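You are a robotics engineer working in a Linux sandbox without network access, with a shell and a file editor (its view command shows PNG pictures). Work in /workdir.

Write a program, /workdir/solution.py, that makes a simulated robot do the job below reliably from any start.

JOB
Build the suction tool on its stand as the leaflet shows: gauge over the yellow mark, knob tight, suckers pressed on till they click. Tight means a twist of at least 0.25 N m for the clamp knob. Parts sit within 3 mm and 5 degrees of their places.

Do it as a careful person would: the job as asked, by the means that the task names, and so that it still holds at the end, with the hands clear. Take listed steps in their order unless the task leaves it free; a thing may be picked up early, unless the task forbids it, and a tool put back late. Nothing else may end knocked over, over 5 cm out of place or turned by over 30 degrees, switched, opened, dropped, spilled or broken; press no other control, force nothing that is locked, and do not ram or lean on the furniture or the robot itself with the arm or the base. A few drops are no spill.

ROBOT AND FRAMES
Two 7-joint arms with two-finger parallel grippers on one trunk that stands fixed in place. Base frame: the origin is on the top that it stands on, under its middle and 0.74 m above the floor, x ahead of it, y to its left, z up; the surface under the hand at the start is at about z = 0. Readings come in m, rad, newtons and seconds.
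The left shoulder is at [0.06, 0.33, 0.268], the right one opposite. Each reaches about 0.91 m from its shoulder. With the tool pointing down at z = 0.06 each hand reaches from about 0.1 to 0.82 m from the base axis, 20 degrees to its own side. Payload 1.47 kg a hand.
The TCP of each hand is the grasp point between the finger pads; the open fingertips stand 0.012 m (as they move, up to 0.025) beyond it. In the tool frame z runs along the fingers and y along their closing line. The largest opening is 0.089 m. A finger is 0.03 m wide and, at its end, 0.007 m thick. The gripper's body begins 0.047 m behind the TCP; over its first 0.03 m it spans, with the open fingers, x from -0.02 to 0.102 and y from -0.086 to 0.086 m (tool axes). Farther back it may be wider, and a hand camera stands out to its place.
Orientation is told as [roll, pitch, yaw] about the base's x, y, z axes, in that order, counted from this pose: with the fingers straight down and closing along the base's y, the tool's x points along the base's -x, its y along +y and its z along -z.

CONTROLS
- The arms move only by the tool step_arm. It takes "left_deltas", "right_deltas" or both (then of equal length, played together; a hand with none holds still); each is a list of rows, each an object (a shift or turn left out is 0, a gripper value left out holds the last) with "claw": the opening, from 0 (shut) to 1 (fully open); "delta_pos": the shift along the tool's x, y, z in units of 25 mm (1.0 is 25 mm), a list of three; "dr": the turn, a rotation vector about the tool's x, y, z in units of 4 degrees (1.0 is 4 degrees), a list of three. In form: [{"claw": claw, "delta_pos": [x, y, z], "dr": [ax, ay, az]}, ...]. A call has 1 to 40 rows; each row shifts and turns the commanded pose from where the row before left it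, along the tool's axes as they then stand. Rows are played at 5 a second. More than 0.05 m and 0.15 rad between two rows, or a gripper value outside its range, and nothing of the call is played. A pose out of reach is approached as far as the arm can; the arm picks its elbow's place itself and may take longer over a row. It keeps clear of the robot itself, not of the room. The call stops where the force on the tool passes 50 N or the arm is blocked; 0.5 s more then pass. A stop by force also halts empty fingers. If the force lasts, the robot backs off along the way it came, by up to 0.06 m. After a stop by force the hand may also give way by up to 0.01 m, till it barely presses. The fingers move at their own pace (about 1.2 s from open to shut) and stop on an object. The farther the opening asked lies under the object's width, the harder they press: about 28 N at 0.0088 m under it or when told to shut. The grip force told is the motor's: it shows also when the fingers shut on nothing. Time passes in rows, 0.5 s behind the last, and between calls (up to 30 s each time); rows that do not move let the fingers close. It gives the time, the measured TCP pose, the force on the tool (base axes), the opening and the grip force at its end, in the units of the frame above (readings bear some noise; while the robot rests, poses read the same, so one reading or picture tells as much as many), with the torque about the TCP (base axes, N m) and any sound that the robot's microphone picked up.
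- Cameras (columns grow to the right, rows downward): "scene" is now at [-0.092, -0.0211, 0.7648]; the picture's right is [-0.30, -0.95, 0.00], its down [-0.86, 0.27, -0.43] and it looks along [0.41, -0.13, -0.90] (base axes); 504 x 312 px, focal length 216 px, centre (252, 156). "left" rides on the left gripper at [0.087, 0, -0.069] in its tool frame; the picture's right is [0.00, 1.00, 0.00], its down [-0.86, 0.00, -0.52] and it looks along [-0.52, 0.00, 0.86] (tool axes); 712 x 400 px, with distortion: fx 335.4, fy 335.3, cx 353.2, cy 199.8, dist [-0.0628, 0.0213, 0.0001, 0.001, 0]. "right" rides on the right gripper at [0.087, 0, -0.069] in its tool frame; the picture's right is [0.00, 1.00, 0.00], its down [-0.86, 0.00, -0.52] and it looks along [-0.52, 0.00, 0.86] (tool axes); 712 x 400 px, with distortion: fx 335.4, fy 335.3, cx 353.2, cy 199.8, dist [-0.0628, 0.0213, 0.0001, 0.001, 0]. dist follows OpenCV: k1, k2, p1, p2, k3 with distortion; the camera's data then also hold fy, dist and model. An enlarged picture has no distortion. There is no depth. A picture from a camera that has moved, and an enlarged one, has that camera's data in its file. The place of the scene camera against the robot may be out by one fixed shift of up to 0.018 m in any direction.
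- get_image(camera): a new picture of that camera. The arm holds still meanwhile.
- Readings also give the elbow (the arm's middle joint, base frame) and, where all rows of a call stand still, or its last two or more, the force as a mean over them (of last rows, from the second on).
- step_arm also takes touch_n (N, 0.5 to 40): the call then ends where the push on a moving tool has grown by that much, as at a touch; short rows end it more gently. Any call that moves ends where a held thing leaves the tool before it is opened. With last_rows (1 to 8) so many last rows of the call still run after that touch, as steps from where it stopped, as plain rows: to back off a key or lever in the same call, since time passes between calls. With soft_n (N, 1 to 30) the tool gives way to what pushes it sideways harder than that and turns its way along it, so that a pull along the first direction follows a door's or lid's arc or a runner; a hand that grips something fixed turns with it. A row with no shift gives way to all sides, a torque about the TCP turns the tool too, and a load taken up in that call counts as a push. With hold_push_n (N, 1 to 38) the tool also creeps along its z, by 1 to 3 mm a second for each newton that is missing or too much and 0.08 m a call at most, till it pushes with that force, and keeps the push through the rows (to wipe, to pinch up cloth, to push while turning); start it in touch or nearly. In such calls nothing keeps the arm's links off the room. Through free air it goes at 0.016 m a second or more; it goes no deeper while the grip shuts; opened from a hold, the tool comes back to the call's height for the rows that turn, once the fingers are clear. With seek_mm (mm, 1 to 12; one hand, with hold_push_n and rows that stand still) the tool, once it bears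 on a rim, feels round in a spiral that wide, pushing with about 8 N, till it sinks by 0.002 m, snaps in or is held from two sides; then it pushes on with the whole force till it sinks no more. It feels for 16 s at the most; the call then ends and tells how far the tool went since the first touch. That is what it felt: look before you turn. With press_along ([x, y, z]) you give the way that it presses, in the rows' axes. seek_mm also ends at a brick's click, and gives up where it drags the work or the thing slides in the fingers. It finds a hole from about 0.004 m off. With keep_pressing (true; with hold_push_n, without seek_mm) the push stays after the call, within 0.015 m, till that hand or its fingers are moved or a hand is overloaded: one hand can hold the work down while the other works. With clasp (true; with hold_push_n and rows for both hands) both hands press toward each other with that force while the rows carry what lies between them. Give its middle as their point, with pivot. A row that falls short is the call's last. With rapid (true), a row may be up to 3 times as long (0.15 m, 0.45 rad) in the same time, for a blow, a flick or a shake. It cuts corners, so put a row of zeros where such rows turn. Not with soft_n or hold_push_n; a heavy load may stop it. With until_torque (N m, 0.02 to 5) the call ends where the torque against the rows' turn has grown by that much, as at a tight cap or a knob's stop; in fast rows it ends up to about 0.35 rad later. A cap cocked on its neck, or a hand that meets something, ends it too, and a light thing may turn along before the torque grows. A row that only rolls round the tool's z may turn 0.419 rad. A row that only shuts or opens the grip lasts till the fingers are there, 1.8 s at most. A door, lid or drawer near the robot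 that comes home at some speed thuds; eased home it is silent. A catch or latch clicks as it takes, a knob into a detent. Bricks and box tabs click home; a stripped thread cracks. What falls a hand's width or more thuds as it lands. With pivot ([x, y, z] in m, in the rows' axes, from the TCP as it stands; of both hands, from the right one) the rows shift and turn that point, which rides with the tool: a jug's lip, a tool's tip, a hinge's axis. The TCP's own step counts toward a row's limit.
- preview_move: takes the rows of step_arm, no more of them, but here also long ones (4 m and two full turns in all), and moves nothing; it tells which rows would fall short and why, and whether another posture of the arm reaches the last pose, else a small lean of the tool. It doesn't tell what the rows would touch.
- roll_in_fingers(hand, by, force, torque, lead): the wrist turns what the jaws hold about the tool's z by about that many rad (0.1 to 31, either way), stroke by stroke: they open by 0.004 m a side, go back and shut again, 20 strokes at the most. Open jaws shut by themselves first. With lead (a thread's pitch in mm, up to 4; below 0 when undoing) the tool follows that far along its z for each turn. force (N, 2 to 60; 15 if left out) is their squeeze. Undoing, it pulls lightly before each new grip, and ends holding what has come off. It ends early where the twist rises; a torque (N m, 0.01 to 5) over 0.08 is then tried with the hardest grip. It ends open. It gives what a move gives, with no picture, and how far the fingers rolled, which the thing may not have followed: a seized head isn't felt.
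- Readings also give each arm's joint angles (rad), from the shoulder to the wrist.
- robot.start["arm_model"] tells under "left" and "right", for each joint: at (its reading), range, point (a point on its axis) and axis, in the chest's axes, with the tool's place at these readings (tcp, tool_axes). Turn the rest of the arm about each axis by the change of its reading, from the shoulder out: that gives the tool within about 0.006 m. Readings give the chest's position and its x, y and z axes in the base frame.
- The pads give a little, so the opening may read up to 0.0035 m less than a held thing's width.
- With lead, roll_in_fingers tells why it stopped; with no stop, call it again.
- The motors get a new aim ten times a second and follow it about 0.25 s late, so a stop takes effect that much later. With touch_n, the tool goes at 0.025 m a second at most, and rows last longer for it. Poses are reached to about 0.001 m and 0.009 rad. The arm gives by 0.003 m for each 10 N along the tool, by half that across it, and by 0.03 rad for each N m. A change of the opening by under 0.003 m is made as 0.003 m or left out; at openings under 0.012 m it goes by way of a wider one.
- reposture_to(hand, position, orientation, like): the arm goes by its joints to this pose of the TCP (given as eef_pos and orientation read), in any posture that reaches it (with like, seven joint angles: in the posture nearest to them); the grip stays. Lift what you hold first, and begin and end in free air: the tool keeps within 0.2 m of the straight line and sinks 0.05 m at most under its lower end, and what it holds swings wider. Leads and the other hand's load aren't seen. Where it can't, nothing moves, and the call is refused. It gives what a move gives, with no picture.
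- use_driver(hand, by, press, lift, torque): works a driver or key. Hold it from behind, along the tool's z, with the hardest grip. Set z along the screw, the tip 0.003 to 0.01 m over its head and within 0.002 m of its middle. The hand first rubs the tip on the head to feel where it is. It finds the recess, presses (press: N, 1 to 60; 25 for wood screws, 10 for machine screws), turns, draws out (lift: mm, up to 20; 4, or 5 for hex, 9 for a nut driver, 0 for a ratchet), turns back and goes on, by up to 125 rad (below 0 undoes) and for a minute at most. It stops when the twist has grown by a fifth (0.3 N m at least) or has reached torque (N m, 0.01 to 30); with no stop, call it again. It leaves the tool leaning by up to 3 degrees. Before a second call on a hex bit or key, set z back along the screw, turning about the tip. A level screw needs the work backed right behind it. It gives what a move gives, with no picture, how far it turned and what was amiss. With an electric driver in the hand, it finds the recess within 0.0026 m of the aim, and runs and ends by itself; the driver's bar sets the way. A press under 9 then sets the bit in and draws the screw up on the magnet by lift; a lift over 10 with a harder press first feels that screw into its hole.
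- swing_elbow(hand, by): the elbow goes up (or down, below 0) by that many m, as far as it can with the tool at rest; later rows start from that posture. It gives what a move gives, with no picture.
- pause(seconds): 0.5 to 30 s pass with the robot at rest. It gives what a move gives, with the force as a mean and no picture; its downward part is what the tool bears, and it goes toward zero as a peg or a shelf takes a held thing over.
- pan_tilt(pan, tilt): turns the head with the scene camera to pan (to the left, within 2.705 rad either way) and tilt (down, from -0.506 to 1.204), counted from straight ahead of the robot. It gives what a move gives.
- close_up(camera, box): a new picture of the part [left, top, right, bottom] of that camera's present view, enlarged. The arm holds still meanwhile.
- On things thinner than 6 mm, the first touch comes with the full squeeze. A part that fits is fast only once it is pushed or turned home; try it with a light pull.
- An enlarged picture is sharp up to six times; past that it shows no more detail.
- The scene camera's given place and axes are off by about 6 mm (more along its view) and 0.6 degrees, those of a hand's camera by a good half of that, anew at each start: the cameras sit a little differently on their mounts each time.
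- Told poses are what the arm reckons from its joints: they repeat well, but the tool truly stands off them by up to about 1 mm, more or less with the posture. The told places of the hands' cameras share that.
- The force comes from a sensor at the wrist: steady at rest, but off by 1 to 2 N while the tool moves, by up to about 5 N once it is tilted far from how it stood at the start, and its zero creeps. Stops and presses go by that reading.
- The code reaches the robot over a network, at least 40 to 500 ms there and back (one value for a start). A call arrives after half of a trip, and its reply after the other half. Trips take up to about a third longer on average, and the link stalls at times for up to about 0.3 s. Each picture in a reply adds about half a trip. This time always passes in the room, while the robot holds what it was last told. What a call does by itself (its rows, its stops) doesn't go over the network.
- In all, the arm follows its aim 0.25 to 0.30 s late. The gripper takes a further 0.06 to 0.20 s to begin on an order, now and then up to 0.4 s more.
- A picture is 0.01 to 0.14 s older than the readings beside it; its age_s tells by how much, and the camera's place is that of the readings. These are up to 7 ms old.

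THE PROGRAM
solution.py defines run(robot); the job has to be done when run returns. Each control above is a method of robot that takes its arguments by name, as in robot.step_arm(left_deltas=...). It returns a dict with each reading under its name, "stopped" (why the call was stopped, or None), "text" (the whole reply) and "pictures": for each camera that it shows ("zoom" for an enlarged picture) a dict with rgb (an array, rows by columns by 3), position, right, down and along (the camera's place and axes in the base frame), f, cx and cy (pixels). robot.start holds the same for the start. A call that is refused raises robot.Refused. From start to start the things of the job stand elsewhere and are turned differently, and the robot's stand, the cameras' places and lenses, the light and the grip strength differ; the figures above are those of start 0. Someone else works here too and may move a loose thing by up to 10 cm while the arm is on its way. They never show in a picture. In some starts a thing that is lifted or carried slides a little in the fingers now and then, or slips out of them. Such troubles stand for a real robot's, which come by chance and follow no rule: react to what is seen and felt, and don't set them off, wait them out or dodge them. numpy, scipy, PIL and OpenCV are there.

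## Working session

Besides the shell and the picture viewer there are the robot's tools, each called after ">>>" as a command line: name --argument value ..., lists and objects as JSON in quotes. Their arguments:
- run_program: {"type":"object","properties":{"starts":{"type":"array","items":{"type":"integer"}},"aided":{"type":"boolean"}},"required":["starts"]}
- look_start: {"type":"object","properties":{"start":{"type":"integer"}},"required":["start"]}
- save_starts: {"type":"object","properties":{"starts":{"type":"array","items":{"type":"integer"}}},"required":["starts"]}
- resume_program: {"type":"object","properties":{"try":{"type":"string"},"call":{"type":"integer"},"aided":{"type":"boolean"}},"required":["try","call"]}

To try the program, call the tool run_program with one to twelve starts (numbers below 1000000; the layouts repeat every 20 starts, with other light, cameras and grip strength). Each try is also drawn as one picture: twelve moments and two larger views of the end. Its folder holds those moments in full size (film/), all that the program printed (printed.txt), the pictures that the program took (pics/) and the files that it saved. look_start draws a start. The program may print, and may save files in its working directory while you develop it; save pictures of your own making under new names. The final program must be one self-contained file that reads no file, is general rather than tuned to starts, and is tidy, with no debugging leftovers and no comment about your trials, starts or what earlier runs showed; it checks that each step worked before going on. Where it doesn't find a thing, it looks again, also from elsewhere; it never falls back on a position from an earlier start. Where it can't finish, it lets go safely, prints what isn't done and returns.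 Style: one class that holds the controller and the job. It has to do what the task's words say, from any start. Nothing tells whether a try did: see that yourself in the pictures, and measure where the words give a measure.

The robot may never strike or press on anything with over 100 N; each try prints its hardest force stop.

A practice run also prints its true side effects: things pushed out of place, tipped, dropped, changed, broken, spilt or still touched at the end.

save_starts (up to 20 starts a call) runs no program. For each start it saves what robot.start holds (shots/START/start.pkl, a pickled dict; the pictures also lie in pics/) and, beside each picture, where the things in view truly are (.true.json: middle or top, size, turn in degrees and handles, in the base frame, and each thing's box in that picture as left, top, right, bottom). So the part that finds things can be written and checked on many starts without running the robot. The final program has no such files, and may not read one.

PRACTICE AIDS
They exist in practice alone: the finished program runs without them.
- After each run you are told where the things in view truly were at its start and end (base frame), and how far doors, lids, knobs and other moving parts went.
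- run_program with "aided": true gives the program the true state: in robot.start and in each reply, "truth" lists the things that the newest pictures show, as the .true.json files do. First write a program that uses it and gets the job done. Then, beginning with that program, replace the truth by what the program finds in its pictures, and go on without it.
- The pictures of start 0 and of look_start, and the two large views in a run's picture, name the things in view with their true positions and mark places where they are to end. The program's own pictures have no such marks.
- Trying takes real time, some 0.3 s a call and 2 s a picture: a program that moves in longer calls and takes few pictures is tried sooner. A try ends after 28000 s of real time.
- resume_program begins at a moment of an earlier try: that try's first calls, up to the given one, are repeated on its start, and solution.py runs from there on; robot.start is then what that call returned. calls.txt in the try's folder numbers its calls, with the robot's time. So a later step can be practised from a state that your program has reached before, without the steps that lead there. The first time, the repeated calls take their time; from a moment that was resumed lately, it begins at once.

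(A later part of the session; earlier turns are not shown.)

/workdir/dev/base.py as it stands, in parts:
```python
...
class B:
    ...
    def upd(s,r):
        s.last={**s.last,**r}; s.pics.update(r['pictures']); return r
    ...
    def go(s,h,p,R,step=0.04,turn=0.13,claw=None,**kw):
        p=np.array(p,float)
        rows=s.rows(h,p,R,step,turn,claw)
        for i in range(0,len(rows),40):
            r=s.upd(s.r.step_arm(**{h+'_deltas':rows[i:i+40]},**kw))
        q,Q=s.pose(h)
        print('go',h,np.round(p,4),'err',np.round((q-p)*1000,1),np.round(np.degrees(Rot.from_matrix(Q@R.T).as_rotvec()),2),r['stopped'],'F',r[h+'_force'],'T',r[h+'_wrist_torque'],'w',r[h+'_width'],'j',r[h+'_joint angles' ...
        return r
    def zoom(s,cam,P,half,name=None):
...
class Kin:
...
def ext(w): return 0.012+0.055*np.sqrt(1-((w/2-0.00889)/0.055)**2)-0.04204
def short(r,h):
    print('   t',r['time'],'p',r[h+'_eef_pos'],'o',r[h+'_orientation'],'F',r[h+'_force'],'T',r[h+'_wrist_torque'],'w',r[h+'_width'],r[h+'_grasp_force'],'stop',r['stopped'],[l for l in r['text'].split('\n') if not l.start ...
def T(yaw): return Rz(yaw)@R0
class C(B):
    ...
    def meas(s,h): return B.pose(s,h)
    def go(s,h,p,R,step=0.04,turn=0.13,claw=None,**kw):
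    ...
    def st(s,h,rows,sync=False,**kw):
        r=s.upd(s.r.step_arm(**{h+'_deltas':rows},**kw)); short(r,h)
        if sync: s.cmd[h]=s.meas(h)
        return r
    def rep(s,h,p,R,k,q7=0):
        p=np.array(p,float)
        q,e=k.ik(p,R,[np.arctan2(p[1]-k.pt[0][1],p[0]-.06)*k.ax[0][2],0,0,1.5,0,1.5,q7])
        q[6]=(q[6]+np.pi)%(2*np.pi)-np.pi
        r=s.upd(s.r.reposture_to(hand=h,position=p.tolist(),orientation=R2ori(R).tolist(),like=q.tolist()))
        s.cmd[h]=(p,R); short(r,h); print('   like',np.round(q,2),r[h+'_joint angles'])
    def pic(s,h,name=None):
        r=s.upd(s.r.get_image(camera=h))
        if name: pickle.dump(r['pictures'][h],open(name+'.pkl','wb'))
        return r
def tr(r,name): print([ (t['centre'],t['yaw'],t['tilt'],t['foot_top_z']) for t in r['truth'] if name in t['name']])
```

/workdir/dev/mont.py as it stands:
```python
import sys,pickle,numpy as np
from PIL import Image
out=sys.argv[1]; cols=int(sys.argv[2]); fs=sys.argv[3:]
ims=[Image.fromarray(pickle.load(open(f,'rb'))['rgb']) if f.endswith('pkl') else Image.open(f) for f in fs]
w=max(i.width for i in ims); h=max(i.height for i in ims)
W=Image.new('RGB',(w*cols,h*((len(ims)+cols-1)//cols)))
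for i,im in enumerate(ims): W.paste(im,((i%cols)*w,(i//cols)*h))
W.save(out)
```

```bash
cd /workdir; cut -c1-330 runs/007_start0/printed.txt | head -18; cd runs/007_start0; python3 ../../dev/mont.py ../../dev/t.png 2 f0.pkl f1.pkl f2.pkl f3.pkl k1.pkl k3.pkl k4.pkl k6.pkl
```

```text
   t 46.1 p [0.3395, -0.1008, 0.0794] o [-0.002, 0.0, -0.002] F [0.0, 0.0, 0.1] T [0.01, 0.0, 0.0] w 0.0707 0.1 stop None []
go right [ 0.3394 -0.1003  0.2   ] err [-1.6 -1.   0.6] [-0.11 -0.11 -0.11]  F [-0.1, 0.1, -0.3] T [-0.01, -0.02, 0.0] w 0.0707 []
   t 51.0 p [0.2267, 0.1821, 0.2001] o [0.002, -0.004, -1.894] F [0.0, -0.2, -0.2] T [0.03, 0.0, 0.0] w 0.0707 0.0 stop None []
   like [ 1.26  0.25 -0.    1.81  0.    1.08  0.01] [1.279, 0.255, -0.024, 1.801, 0.005, 1.089, 0.005]
go right [0.2265 0.182  0.06  ] err [-0.1  0.   0.1] [-0.04 -0.11  0.05]  F [0.3, -0.4, -0.2] T [0.05, 0.05, 0.0] w 0.0537 []
go right [0.2265 0.182  0.02  ] err [ 0.1  0.2 12. ] [0.   0.   0.05] stopped in row 17 (right hand): the force on the tool change F [-0.2, -0.8, 1.4] T [0.02, 0.03, 0.01] w 0.0537 []
touch z 0.032 model 0.021944982446856713
go right [0.2265 0.182  0.035 ] err [-0.3  0.   0.1] [-0.04 -0.11  0.05]  F [0.1, -0.2, -0.4] T [0.04, 0.02, -0.01] w 0.0537 []
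   t 58.7 p [0.226, 0.1821, 0.0354] o [0.002, 0.0, -1.892] F [-1.0, 0.5, 0.7] T [0.01, 0.0, 0.01] w 0.0167 27.9 stop None []
go right [0.2265 0.182  0.15  ] err [ 0.2 -0.4 -0.1] [-0.33 -0.07  0.05]  F [0.0, -0.1, -2.7] T [-0.11, -0.05, 0.0] w 0.0167 []
go right [ 0.3394 -0.1003  0.15  ] err [ 0.  -0.4  0.5] [ 0.11 -0.11 -0.07]  F [-0.1, 0.2, -2.1] T [-0.11, -0.12, -0.01] w 0.0167 []
go right [ 0.3394 -0.1003  0.1375] err [ 0.  -0.4  0.3] [-0.   -0.11 -0.18]  F [-0.3, 0.0, -2.3] T [-0.08, -0.13, 0.0] w 0.0167 []
go right [ 0.3394 -0.1003  0.104 ] err [-0.1 -1.9 25.9] [-0.23 -0.11 -0.18] stopped in row 6 (right hand): the force on the tool changed F [0.3, -3.4, -1.5] T [-0.16, -0.15, 0.0] w 0.0167 []
[([0.301, -0.059, 0.09], 95.0, 16, [0.058, 0.121])]
   t 67.7 p [0.3391, -0.0999, 0.131] o [0.002, -0.004, -1.574] F [-0.1, -0.3, 0.0] T [0.05, -0.01, -0.01] w 0.053 0.2 stop None []
go right [ 0.3394 -0.1003  0.2   ] err [ 0.2 -0.2  0.9] [-0.11 -0.17 -0.18]  F [0.0, -0.4, 0.3] T [0.08, -0.01, 0.0] w 0.053 []
[([0.295, -0.051, 0.053], 84.0, 39, [0.0, 0.107])]
go right [ 0.2207 -0.0128  0.2   ] err [ 0.5 -0.1  0.8] [-0.23 -0.11 -0.18]  F [-0.3, 0.0, -0.2] T [0.01, -0.04, 0.0] w 0.0571 []
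```

View /workdir/dev/t.png

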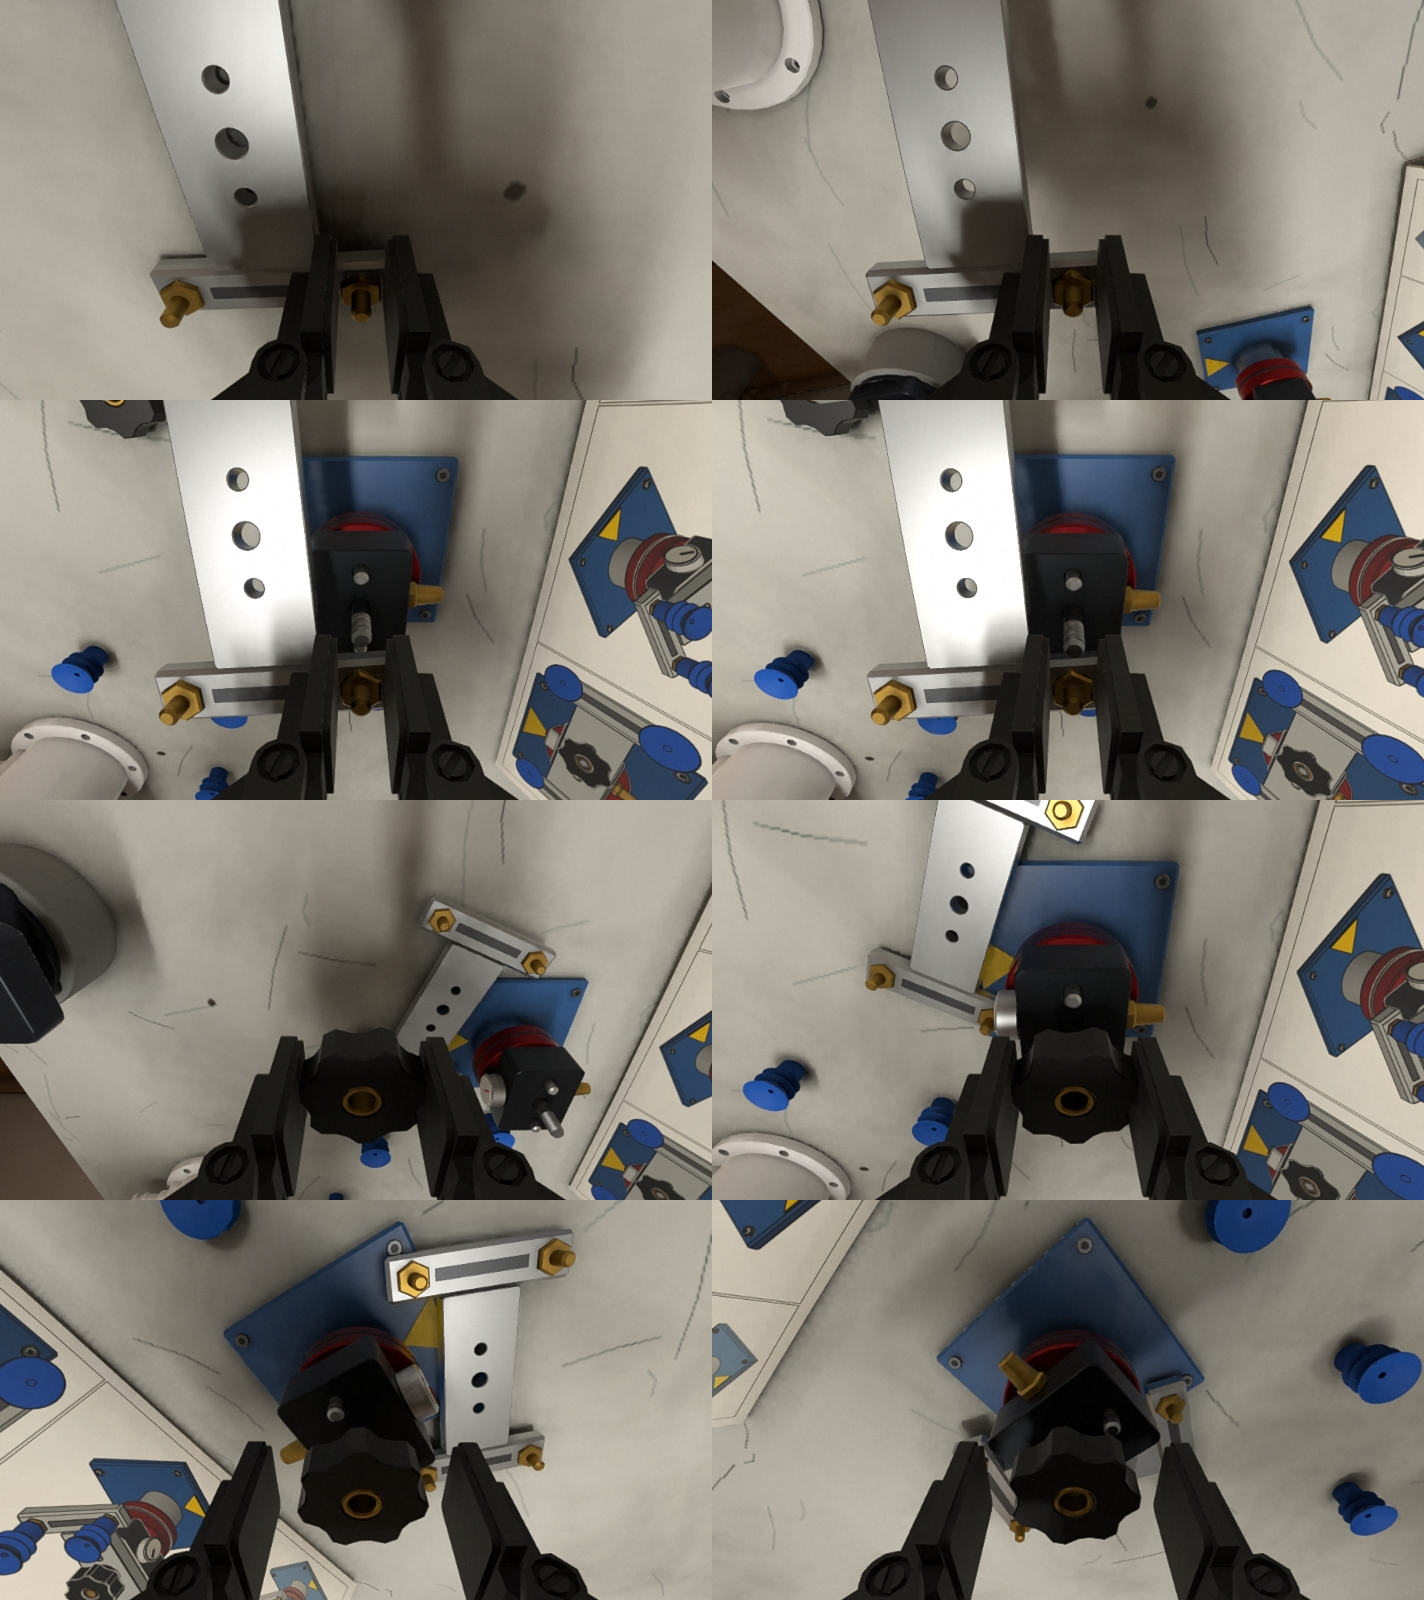

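```bash
cd /workdir; cat > dev/e1.py <<'EOF'
def run(robot):
    b=C(robot); h='right'
    k=Kin(pickle.load(open('/workdir/shots/0/start.pkl','rb')),'right') if 'arm_model' not in robot.start else Kin(robot.start,'right')
    b.st(h,[{'claw':0.8}])
    S=np.array([0.3394,-0.1003,0])
    b.go(h,S+[0,0,0.2],T(0))
    # frame
    yaw=np.arctan2(199.11-164.96,232.3-220.83)+np.pi
    F=np.array([0.2265,0.182,0])
    b.rep(h,F+[0,0,0.2],T(yaw),k)
    for z in (0.15,0.08):
        b.go(h,F+[0,0,z],T(yaw),claw=0.6)
        r=b.pic(h); tr(r,'frame')
        t=[t for t in r['truth'] if 'frame' in t['name']][0]
        F=np.array(t['centre'][:2]+[0]); yaw=np.radians(t['yaw'])+np.pi
    b.go(h,F+[0,0,0.04],T(yaw),claw=0.6)
    b.go(h,F+[0,0,0.015],T(yaw),step=0.001,touch_n=4)
    z=b.meas(h)[0][2]; print('touch z',z,'model',ext(b.last[h+'_width']))
    b.go(h,F+[0,0,z+0.003],T(yaw))
    b.st(h,[{'claw':0}])
    tr(b.pic(h,'f0'),'frame')
    b.go(h,F+[0,0,0.15],T(yaw),step=0.02)
    tr(b.pic(h,'f1'),'frame')
    b.go(h,S+[0,0,0.15],T(-np.pi/2))
    b.go(h,S+[0,0,0.0985+z+0.003+0.004],T(-np.pi/2),step=0.01)
    tr(b.pic(h,'f2'),'frame')
    b.go(h,S+[0,0,0.074+z-0.002],T(-np.pi/2),step=0.002,touch_n=8)
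    tr(b.pic(h,'f3'),'frame')
    b.st(h,[{'claw':0.6}])
    b.go(h,S+[0,0,0.2],T(-np.pi/2))
    tr(b.pic(h,'f4'),'frame')
    b.zoom(h,S+[0,0,0.085],0.07,'f5')
    # knob
    K=np.array([0.2207,-0.0128,0]); yaw=-np.pi/2
    b.go(h,K+[0,0,0.2],T(yaw),claw=0.65)
    b.go(h,K+[0,0,0.0238+0.005],T(yaw),step=0.015)
    b.st(h,[{'claw':0}])
    b.go(h,K+[0,0,0.16],T(yaw),step=0.02)
    b.pic(h,'k1')
    b.go(h,S+[0,0,0.16],T(yaw))
    b.go(h,S+[0,0,0.0985+0.0288+0.006],T(yaw),step=0.01)
    b.pic(h,'k2')
    b.go(h,S+[0,0,0.0985+0.0288-0.012],T(yaw),step=0.001,touch_n=5)
    tr(b.pic(h,'k3'),'knob')
    for i in range(5):
        r=b.upd(robot.roll_in_fingers(hand=h,by=31,force=15,torque=0.35,lead=1.25)); short(r,h); print(r['right_joint angles'])
        tr(b.pic(h,'k%d'%(4+i)),'knob')
        if r['stopped']: break
    b.cmd[h]=b.meas(h)
    b.go(h,S+[0,0,0.2],b.cmd[h][1])
    yaw=np.pi/2+0.4
    K=np.array([0.24,-0.228,0])
    b.rep(h,K+[0,0,0.2],T(yaw),k)
    b.go(h,K+[0,0,0.08],T(yaw),claw=0.55)
    tr(b.pic(h,'s0'),'sucker')
EOF
cat dev/base.py dev/e1.py > solution.py
```

```text
(no output)
```

>>> resume_program --try "runs/006_start0" --call 34 --aided true

```text
start 0: the program ran to its end; ended at 246 s after 43 calls; force stops 0; side effects: none; picture: runs/008_start0/film.png
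truly, at the start (base frame, m): ejector block middle [0.226, -0.112, 0.012], turned 176.0 degrees; suction frame middle [0.227, 0.183, 0.012], turned 71.0 degrees; clamp knob middle [0.221, -0.012, 0.011], turned -170.0 degrees; bellows sucker middle [0.129, -0.191, 0.015], turned 158.0 degrees; bellows sucker middle [0.354, -0.205, 0.015], turned -139.0 degrees; bellows sucker middle [0.197, -0.349, 0.015], turned -138.0 degrees; bellows sucker middle [0.24, -0.228, 0.015], turned 93.0 degrees; leaflet middle [0.56, -0.112, 0.133], turned -86.0 degrees
truly, at the end (base frame, m): ejector block middle [0.344, -0.1, 0.062], turned -90.0 degrees; suction frame middle [0.203, 0.238, 0.012], turned 74.0 degrees; clamp knob middle [0.34, -0.1, 0.095], turned -167.0 degrees; bellows sucker middle [0.129, -0.191, 0.015], turned 158.0 degrees; bellows sucker middle [0.354, -0.205, 0.015], turned -139.0 degrees; bellows sucker middle [0.197, -0.349, 0.015], turned -138.0 degrees; bellows sucker middle [0.24, -0.228, 0.015], turned 93.0 degrees; leaflet middle [0.56, -0.112, 0.133], turned -86.0 degrees
 0.2207 -0.0128  0.0288] err [-0.1 -0.5 -0.7] [-0.06  0.   -0.18]  F [0.1, -0.5, 0.1] T [0.08, 0.03, 0.0] w 0.0575 []
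   t 78.7 p [0.2207, -0.0125, 0.0286] o [0.0, -0.001, -1.574] F [0.0, -0.3, -0.2] T [0.05, 0.01, 0.0] w 0.0394 27.0 stop None []
go right [ 0.2207 -0.0128  0.16  ] err [-0.3 -0.2 -0.1] [-0.06  0.   -0.18]  F [-0.1, -0.1, -0.6] T [0.01, -0.02, -0.01] w 0.0394 []
go right [ 0.3394 -0.1003  0.16  ] err [ 0.4 -0.2 -0.5] [-0.11  0.06 -0.18]  F [-0.1, -0.1, -0.4] T [0.01, -0.02, -0.01] w 0.0394 []
go right [ 0.3394 -0.1003  0.1333] err [ 0.5  0.2 -0.9] [-0.23  0.06 -0.18]  F [-0.2, -0.1, -0.7] T [0.02, -0.02, 0.0] w 0.0394 []
go right [ 0.3394 -0.1003  0.1153] err [ 0.6 -0.6  4.9] [-0.11  0.   -0.18] stopped in row 14 (right hand): the force on the tool change F [0.2, -0.3, -0.2] T [-0.02, 0.02, -0.03] w 0.0394 []
[([0.34, -0.1, 0.102], -170.0, 0, [0.092, 0.113])]
   t 152.8 p [0.3402, -0.0998, 0.1172] o [0.0, 0.002, 1.042] F [-0.2, -0.3, -0.5] T [0.05, -0.03, -0.01] w 0.0585 0.1 stop None ['fingers rolled: 19.373', 'strokes: 7']
[0.166, -0.206, 0.527, 2.581, 0.152, 0.747, 2.672]
[([0.34, -0.1, 0.098], 159.0, 0, [0.088, 0.109])]
   t 216.6 p [0.3401, -0.0997, 0.1136] o [0.0, -0.007, 0.344] F [-0.3, -0.1, 0.0] T [0.02, -0.05, 0.0] w 0.0585 0.0 stop None ['fingers rolled: 16.406', 'strokes: 6']
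[-0.485, -0.442, 1.185, 2.567, 0.564, 0.827, 3.06]
[([0.34, -0.1, 0.095], -61.0, 0, [0.084, 0.105])]
   t 241.9 p [0.3399, -0.0999, 0.1127] o [-0.003, -0.005, 2.429] F [-0.3, -0.5, -0.7] T [0.08, -0.06, 0.0] w 0.0585 0.1 stop the twist at the wrist rose to the torque asked for ['fingers rolled: 1.902', 'strokes: 3', 'stopped: the twist at the wrist rose to the torque asked for']
[-0.045, -0.229, 0.742, 2.588, 0.239, 0.737, 1.218]
[([0.34, -0.1, 0.095], -167.0, 0, [0.084, 0.105])]
go right [ 0.3394 -0.1003  0.2   ] err [-0.7  0.1  0.4] [ 0.05 -0.12 -0.  ]  F [-0.1, -0.5, -0.7] T [0.07, -0.02, 0.0] w 0.0585 []
   t 244.8 p [0.2402, -0.2282, 0.1999] o [-0.002, 0.002, 1.972] F [-0.1, -0.6, -0.6] T [0.1, 0.0, 0.0] w 0.0585 0.2 stop None []
   like [ 0.51 -1.01  0.    2.86  0.    1.28  1.68] [0.494, -1.009, 0.019, 2.864, 0.014, 1.285, 1.67]
go right [ 0.24  -0.228  0.08 ] err [-0.5 -0.1  0.9] [-0.2   0.17  0.18]  F [-0.3, -0.4, -0.1] T [0.07, -0.04, 0.0] w 0.0493 []
[([0.129, -0.191, 0.015], 158.0, 0, [0.0, 0.029]), ([0.354, -0.205, 0.015], -139.0, 0, [0.0, 0.029]), ([0.197, -0.349, 0.015], -138.0, 0, [0.0, 0.029]), ([0.24, -0.228, 0.015], 93.0, 0, [0.0, 0.029])]
```

```bash
cd /workdir; cut -c1-330 runs/008_start0/printed.txt | head -26; cd runs/008_start0; python3 ../../dev/mont.py ../../dev/t.png 2 f0.pkl f1.pkl f2.pkl f3.pkl
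```

```text
   t 46.1 p [0.3395, -0.1008, 0.0794] o [-0.002, 0.0, -0.002] F [0.1, -0.1, 0.2] T [0.02, 0.03, 0.01] w 0.0707 0.1 stop None []
go right [ 0.3394 -0.1003  0.2   ] err [-1.  -1.2  0.7] [-0.11 -0.11 -0.11]  F [-0.2, -0.1, -0.2] T [0.02, -0.02, 0.0] w 0.0707 []
   t 51.0 p [0.2261, 0.1822, 0.1997] o [0.002, -0.002, -1.895] F [0.2, 0.0, -0.2] T [0.01, 0.02, 0.0] w 0.0707 0.0 stop None []
   like [ 1.26  0.25 -0.    1.81  0.    1.08  0.01] [1.279, 0.253, -0.024, 1.805, 0.003, 1.086, 0.009]
go right [0.2265 0.182  0.15  ] err [-0.7 -0.1  0.4] [-0.15 -0.07 -0.01]  F [-0.3, -0.2, 0.1] T [0.04, -0.04, 0.0] w 0.0537 []
[([0.227, 0.183, 0.012], 71.0, 0, [0.0, 0.024])]
go right [0.227 0.183 0.08 ] err [0.8 0.8 0.3] [-0.04 -0.11 -0.03]  F [-0.1, 0.0, 0.3] T [0.01, -0.01, 0.0] w 0.0537 []
[([0.211, 0.22, 0.012], 73.0, 0, [0.0, 0.024])]
go right [0.211 0.22  0.04 ] err [ 0.  -0.1 -0.2] [-0.03 -0.11  0.03]  F [-0.3, -0.6, -0.4] T [0.07, -0.04, 0.0] w 0.0537 []
go right [0.211 0.22  0.015] err [ 0.  -0.1 17.1] [0.   0.   0.03] stopped in row 10 (right hand): the force on the tool change F [0.0, -0.5, 1.1] T [0.03, 0.04, 0.01] w 0.0537 []
touch z 0.0321 model 0.021944982446856713
go right [0.211  0.22   0.0351] err [-0.1 -0.3  0.4] [-0.03 -0.11  0.03]  F [0.0, 0.0, -0.1] T [0.0, 0.0, -0.01] w 0.0537 []
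   t 59.5 p [0.2108, 0.2195, 0.0351] o [0.002, 0.0, -1.867] F [0.0, 0.0, 0.0] T [0.01, -0.01, 0.0] w 0.0 17.0 stop None []
[([0.203, 0.238, 0.012], 74.0, 0, [0.0, 0.024])]
go right [0.211 0.22  0.15 ] err [ 0.  -0.3  0. ] [-0.03 -0.11  0.03]  F [0.0, 0.0, -0.4] T [0.01, 0.01, 0.0] w 0.0 []
[([0.203, 0.238, 0.012], 74.0, 0, [0.0, 0.024])]
go right [ 0.3394 -0.1003  0.15  ] err [ 0.  -0.4 -0.5] [ 0.06 -0.   -0.13]  F [-0.2, 0.0, -0.1] T [0.01, -0.03, 0.0] w 0.0 []
go right [ 0.3394 -0.1003  0.1376] err [-0.1  0.  -0.6] [-0.11  0.11 -0.24]  F [0.0, -0.4, -0.2] T [0.06, 0.0, 0.0] w 0.0 []
[([0.203, 0.238, 0.012], 74.0, 0, [0.0, 0.024])]
go right [ 0.3394 -0.1003  0.1041] err [ 0.3  0.1 19.2] [-0.11  0.   -0.24] stopped in row 10 (right hand): the force on the tool change F [0.1, -0.1, 0.3] T [0.03, -0.01, 0.0] w 0.0 []
[([0.203, 0.238, 0.012], 74.0, 0, [0.0, 0.024])]
   t 69.5 p [0.3395, -0.1002, 0.1234] o [0.0, -0.002, -1.575] F [0.1, -0.2, -0.1] T [0.04, 0.01, -0.01] w 0.0537 0.0 stop None []
go right [ 0.3394 -0.1003  0.2   ] err [ 0.  -0.6  0.1] [-0.06 -0.11 -0.18]  F [0.0, -0.2, -0.3] T [0.04, -0.01, -0.01] w 0.0537 []
[([0.203, 0.238, 0.012], 74.0, 0, [0.0, 0.024])]
zoom right f5 [146, 48, 558, 279] (398, 712, 3) 559.9 358.9 261.8
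go right [ 0.2207 -0.0128  0.2   ] err [ 1.  -0.4 -0.1] [-0.06  0.   -0.18]  F [-0.2, -0.2, -0.4] T [0.03, -0.02, 0.0] w 0.0575 []
```

View /workdir/dev/t.png

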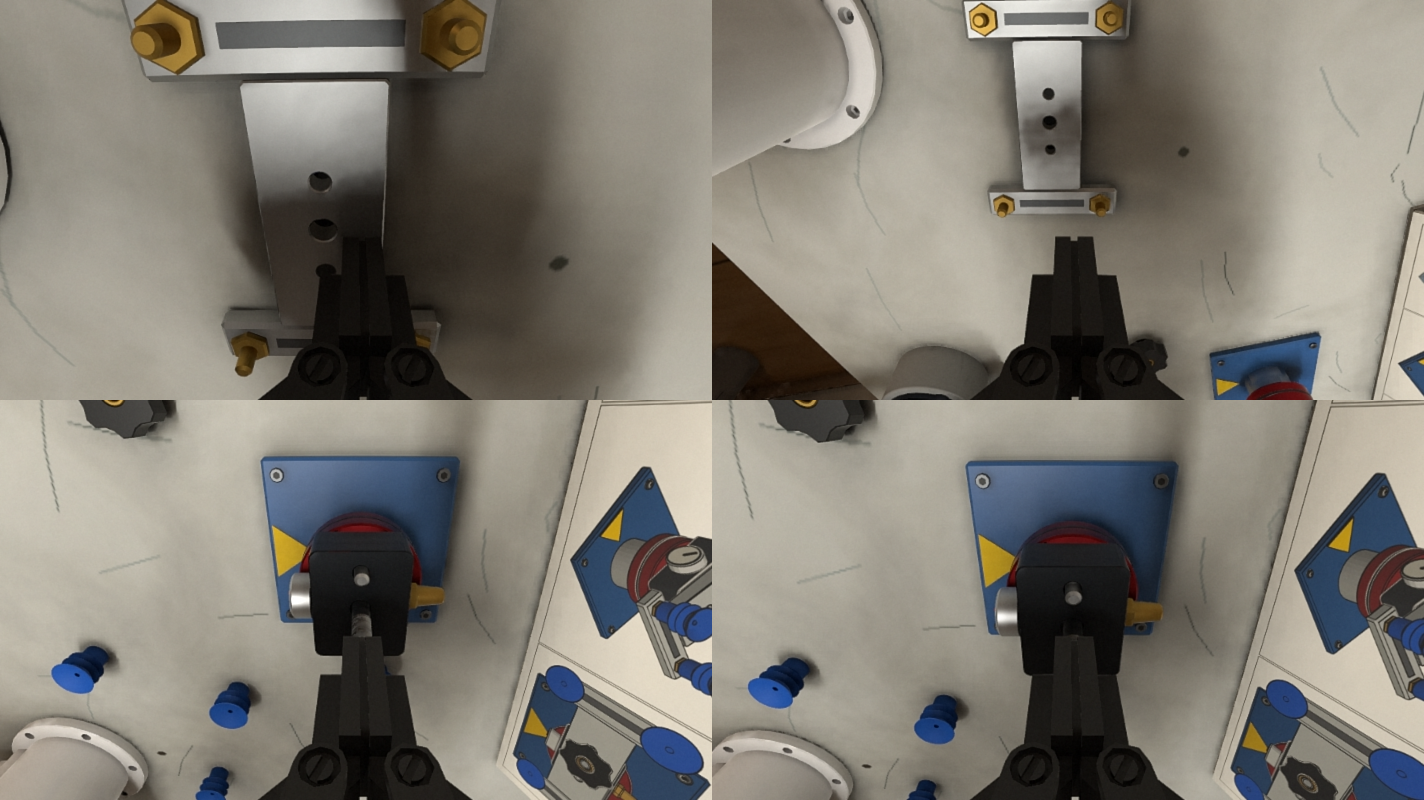

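```bash
cd /workdir; python3 - <<'EOF'
s=open('dev/e1.py').read()
s=s.replace("for z in (0.15,0.08):","for z in (0.15,0.08,0.07,0.065):")
s=s.replace("b.go(h,F+[0,0,0.015],T(yaw),step=0.001,touch_n=4)\n    z=b.meas(h)[0][2]; print('touch z',z,'model',ext(b.last[h+'_width']))","z=0.0225")
open('dev/e1.py','w').write(s)
EOF
cat dev/base.py dev/e1.py > solution.py
```

```text
(no output)
```

>>> resume_program --try "runs/006_start0" --call 34 --aided true

```text
start 0: the program ran to its end; ended at 256 s after 46 calls; force stops 0; side effects: none; picture: runs/009_start0/film.png
truly, at the start (base frame, m): ejector block middle [0.226, -0.112, 0.012], turned 176.0 degrees; suction frame middle [0.227, 0.183, 0.012], turned 71.0 degrees; clamp knob middle [0.221, -0.012, 0.011], turned -170.0 degrees; bellows sucker middle [0.129, -0.191, 0.015], turned 158.0 degrees; bellows sucker middle [0.354, -0.205, 0.015], turned -139.0 degrees; bellows sucker middle [0.197, -0.349, 0.015], turned -138.0 degrees; bellows sucker middle [0.24, -0.228, 0.015], turned 93.0 degrees; leaflet middle [0.56, -0.112, 0.133], turned -86.0 degrees
truly, at the end (base frame, m): ejector block middle [0.344, -0.1, 0.062], turned -90.0 degrees; suction frame middle [0.203, 0.237, 0.012], turned 74.0 degrees; clamp knob middle [0.34, -0.1, 0.095], turned -18.0 degrees; bellows sucker middle [0.129, -0.191, 0.015], turned 158.0 degrees; bellows sucker middle [0.354, -0.205, 0.015], turned -139.0 degrees; bellows sucker middle [0.197, -0.349, 0.015], turned -138.0 degrees; bellows sucker middle [0.24, -0.228, 0.015], turned 93.0 degrees; leaflet middle [0.56, -0.112, 0.133], turned -86.0 degrees
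o right [ 0.2207 -0.0128  0.0288] err [ 0.2 -0.4 -1. ] [-0.   -0.11 -0.18]  F [0.1, 0.2, 0.1] T [-0.02, 0.01, -0.01] w 0.0581 []
   t 75.2 p [0.2208, -0.0133, 0.028] o [0.002, 0.0, -1.574] F [-0.5, -0.3, 0.1] T [0.05, -0.07, 0.0] w 0.0394 27.1 stop None []
go right [ 0.2207 -0.0128  0.16  ] err [-0.7 -0.5 -0.7] [-0.   -0.11 -0.3 ]  F [0.0, -0.5, -0.7] T [0.08, 0.0, 0.0] w 0.0394 []
go right [ 0.3394 -0.1003  0.16  ] err [-1.  -0.5 -0.9] [-0.   -0.11 -0.3 ]  F [-0.2, -0.2, -0.7] T [0.02, -0.03, -0.01] w 0.0394 []
go right [ 0.3394 -0.1003  0.1333] err [-0.6 -0.6 -0.3] [-0.   -0.11 -0.3 ]  F [0.0, -0.1, -0.7] T [0.01, 0.01, -0.01] w 0.0394 []
go right [ 0.3394 -0.1003  0.1153] err [ 0.1 -0.4 10. ] [-0.   -0.11 -0.3 ] stopped in row 11 (right hand): the force on the tool change F [0.2, -0.4, 0.3] T [0.01, -0.01, 0.0] w 0.0394 []
[([0.34, -0.099, 0.108], -170.0, 0, [0.097, 0.118])]
   t 150.0 p [0.34, -0.0999, 0.1215] o [0.007, 0.007, 1.042] F [0.0, 0.1, -0.6] T [-0.01, 0.0, 0.0] w 0.0585 0.0 stop None ['fingers rolled: 19.373', 'strokes: 7']
[0.155, -0.215, 0.534, 2.571, 0.161, 0.771, 2.663]
[([0.34, -0.1, 0.099], 159.0, 0, [0.088, 0.109])]
   t 213.4 p [0.3396, -0.1004, 0.1182] o [0.016, 0.002, 0.321] F [-0.2, -0.5, -0.2] T [0.07, -0.04, 0.0] w 0.0585 0.1 stop None ['fingers rolled: 16.406', 'strokes: 6']
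[-0.48, -0.45, 1.162, 2.56, 0.578, 0.855, 3.061]
[([0.34, -0.1, 0.096], -63.0, 0, [0.085, 0.106])]
   t 251.0 p [0.3399, -0.1011, 0.1169] o [-0.012, -0.014, 1.92] F [-0.1, -0.3, -0.6] T [0.05, -0.02, 0.0] w 0.0585 0.0 stop the twist at the wrist rose to the torque asked for ['fingers rolled: 5.411', 'strokes: 4', 'stopped: the twist at the wrist rose to the torque asked for']
[-0.096, -0.269, 0.787, 2.595, 0.297, 0.744, 1.677]
[([0.34, -0.1, 0.095], -18.0, 0, [0.084, 0.105])]
go right [ 0.3394 -0.1003  0.2   ] err [ 0.2 -0.1  0.9] [ 0.04 -0.11 -0.  ]  F [-0.1, -0.5, -0.5] T [0.08, -0.03, -0.01] w 0.0585 []
   t 254.0 p [0.2395, -0.2281, 0.1996] o [-0.004, 0.0, 1.969] F [0.0, -0.2, -0.6] T [0.04, 0.0, -0.01] w 0.0585 0.0 stop None []
   like [ 0.51 -1.01  0.    2.86  0.    1.28  1.68] [0.496, -1.012, 0.019, 2.868, 0.016, 1.283, 1.676]
go right [ 0.24  -0.228  0.08 ] err [-0.5  0.1 -0.3] [-0.06 -0.15 -0.1 ]  F [-0.3, -0.6, -0.6] T [0.09, -0.05, 0.0] w 0.0483 []
[([0.129, -0.191, 0.015], 158.0, 0, [0.0, 0.029]), ([0.354, -0.205, 0.015], -139.0, 0, [0.0, 0.029]), ([0.197, -0.349, 0.015], -138.0, 0, [0.0, 0.029]), ([0.24, -0.228, 0.015], 93.0, 0, [0.0, 0.029])]
```

```bash
cd /workdir; cut -c1-330 runs/009_start0/printed.txt | head -30; cd runs/009_start0; tail -3 calls.txt; python3 ../../dev/mont.py ../../dev/t.png 2 f0.pkl f1.pkl f2.pkl f3.pkl f5.pkl k2.pkl k6.pkl s0.pkl
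```

```text
   t 46.1 p [0.3395, -0.1008, 0.0794] o [-0.002, 0.0, -0.002] F [0.0, 0.0, 0.1] T [0.01, 0.0, 0.0] w 0.0707 0.1 stop None []
go right [ 0.3394 -0.1003  0.2   ] err [-1.6 -1.   0.6] [-0.11 -0.11 -0.11]  F [-0.1, 0.1, -0.3] T [-0.01, -0.02, 0.0] w 0.0707 []
   t 51.0 p [0.2267, 0.1818, 0.1998] o [0.003, 0.0, -1.892] F [-0.3, 0.1, -0.3] T [-0.01, -0.05, -0.01] w 0.0707 0.0 stop None []
   like [ 1.26  0.25 -0.    1.81  0.    1.08  0.01] [1.279, 0.25, -0.024, 1.81, 0.003, 1.082, 0.005]
go right [0.2265 0.182  0.15  ] err [-0.2  0.2 -0.1] [-0.04 -0.11  0.16]  F [-0.2, 0.1, 0.1] T [0.0, -0.04, 0.01] w 0.0537 []
[([0.227, 0.183, 0.012], 71.0, 0, [0.0, 0.024])]
go right [0.227 0.183 0.08 ] err [0.8 0.5 0.2] [-0.15 -0.07  0.08]  F [0.1, 0.0, 0.4] T [0.01, 0.01, 0.0] w 0.0537 []
[([0.212, 0.218, 0.012], 73.0, 0, [0.0, 0.024])]
go right [0.212 0.218 0.07 ] err [1.  0.4 0.4] [-0.16 -0.13 -0.09]  F [0.0, 0.2, 0.0] T [-0.01, -0.03, 0.0] w 0.0537 []
[([0.203, 0.238, 0.012], 74.0, 0, [0.0, 0.024])]
go right [0.203 0.238 0.065] err [0.6 0.  0.1] [-0.05 -0.17 -0.11]  F [-0.2, -0.1, 0.1] T [0.03, -0.04, 0.0] w 0.0537 []
[([0.203, 0.238, 0.012], 74.0, 0, [0.0, 0.024])]
go right [0.203 0.238 0.04 ] err [0.2 0.6 0.5] [-0.05 -0.17 -0.11]  F [-0.3, 0.0, 0.0] T [0.01, -0.04, -0.01] w 0.0537 []
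go right [0.203  0.238  0.0255] err [0.  0.3 0.2] [-0.05 -0.17 -0.11]  F [-0.2, -0.1, -0.1] T [0.02, -0.03, 0.0] w 0.0537 []
   t 58.1 p [0.2028, 0.2378, 0.0256] o [0.002, 0.0, -1.852] F [0.1, 0.4, 0.0] T [0.11, 0.03, -0.02] w 0.0401 27.9 stop None []
[([0.203, 0.238, 0.012], 74.0, 0, [0.0, 0.024])]
go right [0.203 0.238 0.15 ] err [  0.3  -0.3 -27.4] [-0.03 -0.11 -0.11] stopped in row 6 (right hand): the held thing left the tool; F [0.0, -0.4, -0.3] T [0.06, 0.01, 0.0] w 0.0 []
[([0.203, 0.237, 0.012], 74.0, 0, [0.0, 0.024])]
go right [ 0.3394 -0.1003  0.15  ] err [-0.8 -0.9 -0.2] [ 0.23 -0.11 -0.18]  F [-0.5, 0.2, -0.1] T [-0.04, -0.07, -0.01] w 0.0 []
go right [ 0.3394 -0.1003  0.128 ] err [-0.1 -1.   0.5] [-0.   -0.06 -0.18]  F [-0.2, -0.1, -0.1] T [0.03, -0.03, 0.01] w 0.0 []
[([0.203, 0.237, 0.012], 74.0, 0, [0.0, 0.024])]
go right [ 0.3394 -0.1003  0.0945] err [ 0.1 -0.5 28.7] [-0.   -0.06 -0.18] stopped in row 5 (right hand): the force on the tool changed F [-0.4, -0.4, 0.1] T [0.05, -0.03, 0.0] w 0.0 []
[([0.203, 0.237, 0.012], 74.0, 0, [0.0, 0.024])]
   t 67.5 p [0.3393, -0.1008, 0.1231] o [0.001, 0.0, -1.574] F [0.2, -0.2, -0.3] T [0.03, 0.04, -0.01] w 0.0527 0.0 stop None []
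go right [ 0.3394 -0.1003  0.2   ] err [-0.8 -1.2 -0.2] [ 0.11 -0.17 -0.3 ]  F [0.1, -0.1, -0.2] T [0.03, 0.02, 0.0] w 0.0527 []
[([0.203, 0.237, 0.012], 74.0, 0, [0.0, 0.024])]
zoom right f5 [147, 48, 559, 279] (398, 712, 3) 559.9 357.1 261.8
go right [ 0.2207 -0.0128  0.2   ] err [-1.  -0.1 -0.5] [-0.   -0.29 -0.3 ]  F [-0.1, 0.2, -0.2] T [-0.02, 0.0, -0.01] w 0.0581 []
go right [ 0.2207 -0.0128  0.0288] err [ 0.2 -0.4 -1. ] [-0.   -0.11 -0.18]  F [0.1, 0.2, 0.1] T [-0.02, 0.01, -0.01] w 0.0581 []
   t 75.2 p [0.2208, -0.0133, 0.028] o [0.002, 0.0, -1.574] F [-0.5, -0.3, 0.1] T [0.05, -0.07, 0.0] w 0.0394 27.1 stop None []
78 254.0 s reposture_to
79 255.8 s step_arm
80 255.8 s get_image
```

View /workdir/dev/t.png

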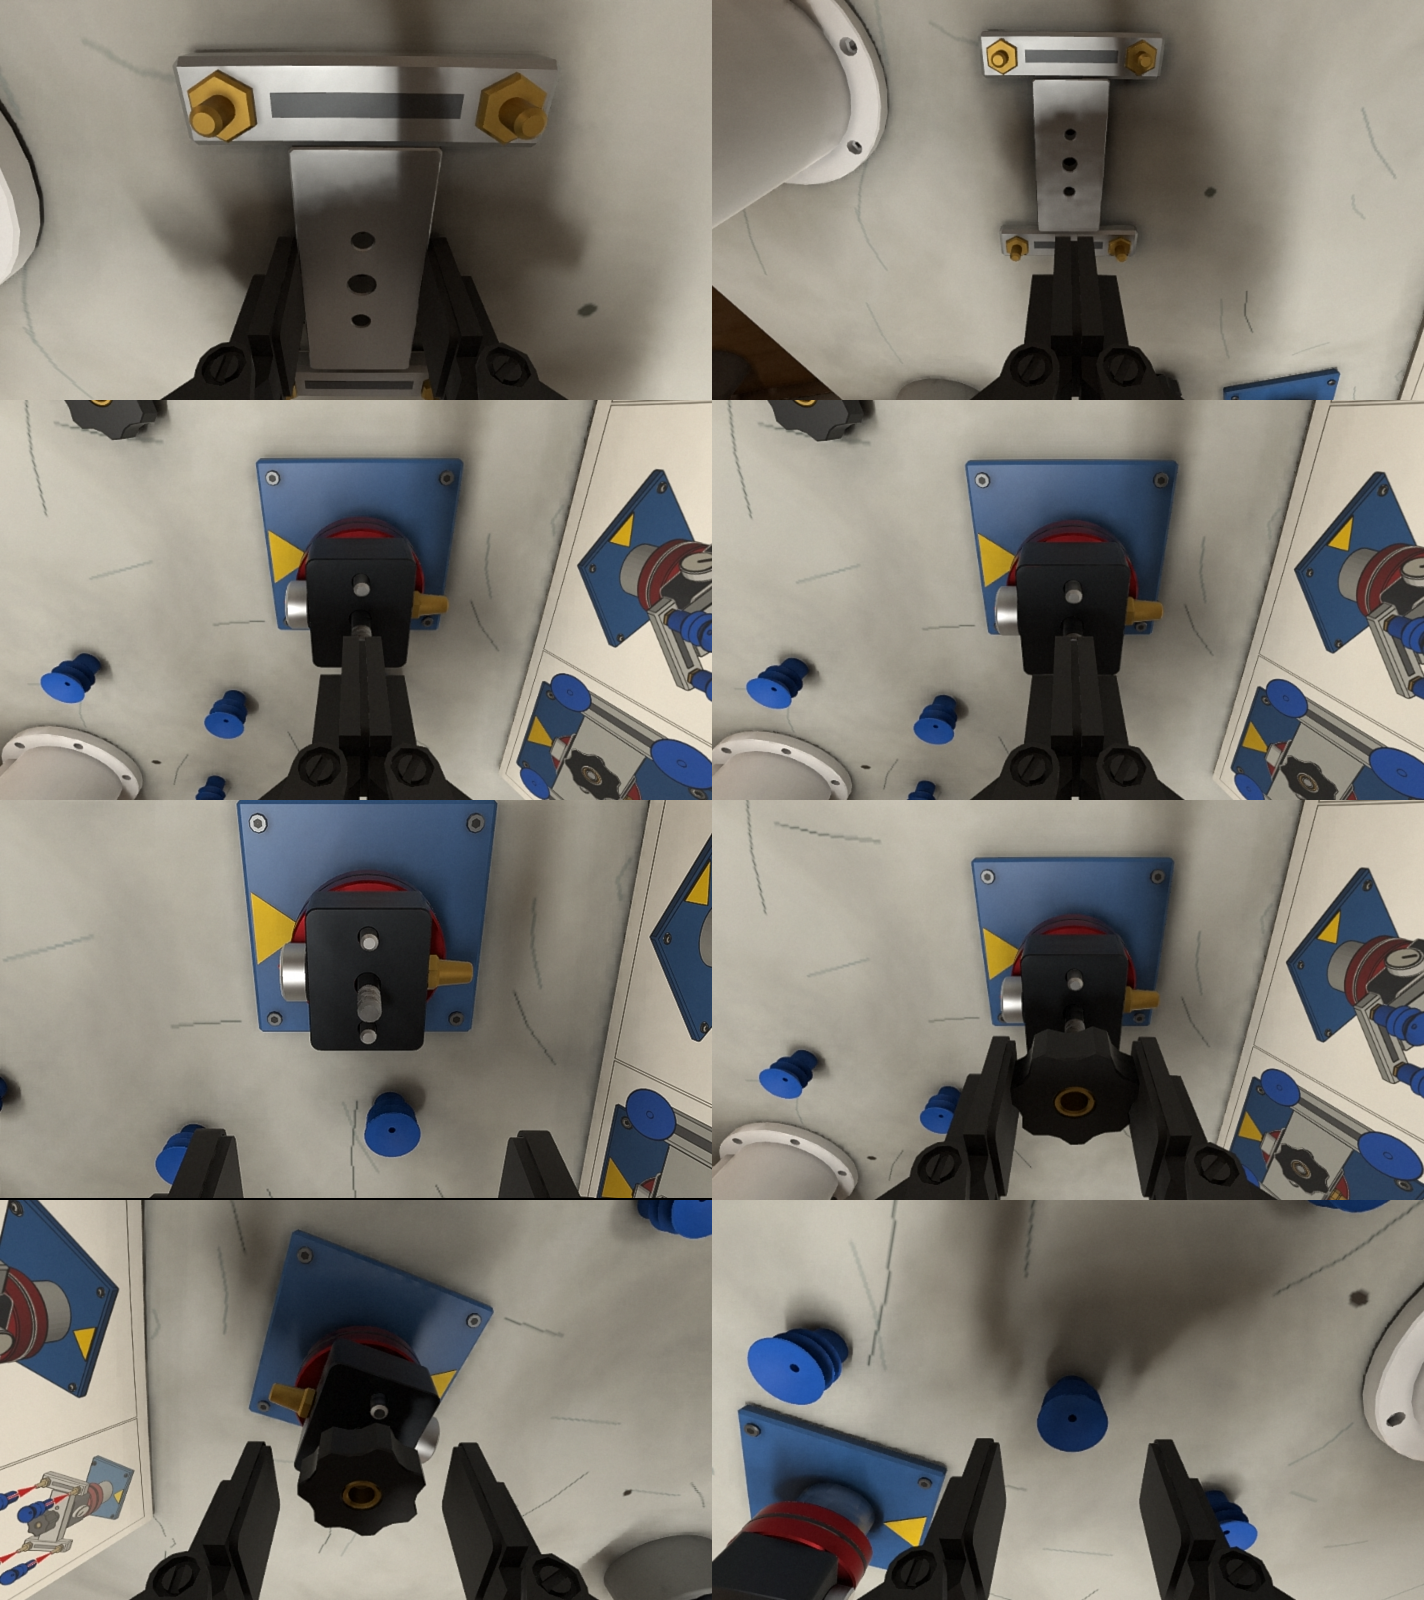

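```bash
cd /workdir; cat > dev/e1.py <<'EOF'
def run(robot):
    b=C(robot); h='right'
    k=Kin(pickle.load(open('/workdir/shots/0/start.pkl','rb')),'right') if 'arm_model' not in robot.start else Kin(robot.start,'right')
    b.st(h,[{'claw':0.8}])
    S=np.array([0.3394,-0.1003,0])
    b.go(h,S+[0,0,0.2],T(0))
    # frame
    yaw=np.arctan2(199.11-164.96,232.3-220.83)+np.pi
    F=np.array([0.2265,0.182,0])
    b.rep(h,F+[0,0,0.2],T(yaw),k)
    for attempt in range(3):
      for z in (0.15,0.08,0.07,0.065):
        b.go(h,F+[0,0,z],T(yaw),claw=0.6)
        r=b.pic(h); tr(r,'frame')
        t=[t for t in r['truth'] if 'frame' in t['name']][0]
        F=np.array(t['centre'][:2]+[0]); yaw=np.radians(t['yaw'])+np.pi
      b.go(h,F+[0,0,0.04],T(yaw),claw=0.6)
      z=0.0225
      b.go(h,F+[0,0,z+0.003],T(yaw))
      b.st(h,[{'claw':0}])
      tr(b.pic(h,'f0'),'frame')
      for zz in (0.03,0.04,0.06,0.1,0.15):
        r=b.go(h,F+[0,0,zz],T(yaw),step=0.02)
        tr(b.pic(h,'f1'),'frame')
        if r['stopped']: break
      if not r['stopped']: break
    b.go(h,S+[0,0,0.15],T(-np.pi/2))
    b.go(h,S+[0,0,0.0985+z+0.003+0.004],T(-np.pi/2),step=0.01)
    tr(b.pic(h,'f2'),'frame')
    b.go(h,S+[0,0,0.074+z-0.002],T(-np.pi/2),step=0.002,touch_n=8)
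    tr(b.pic(h,'f3'),'frame')
EOF
cat dev/base.py dev/e1.py > solution.py
```

```text
(no output)
```

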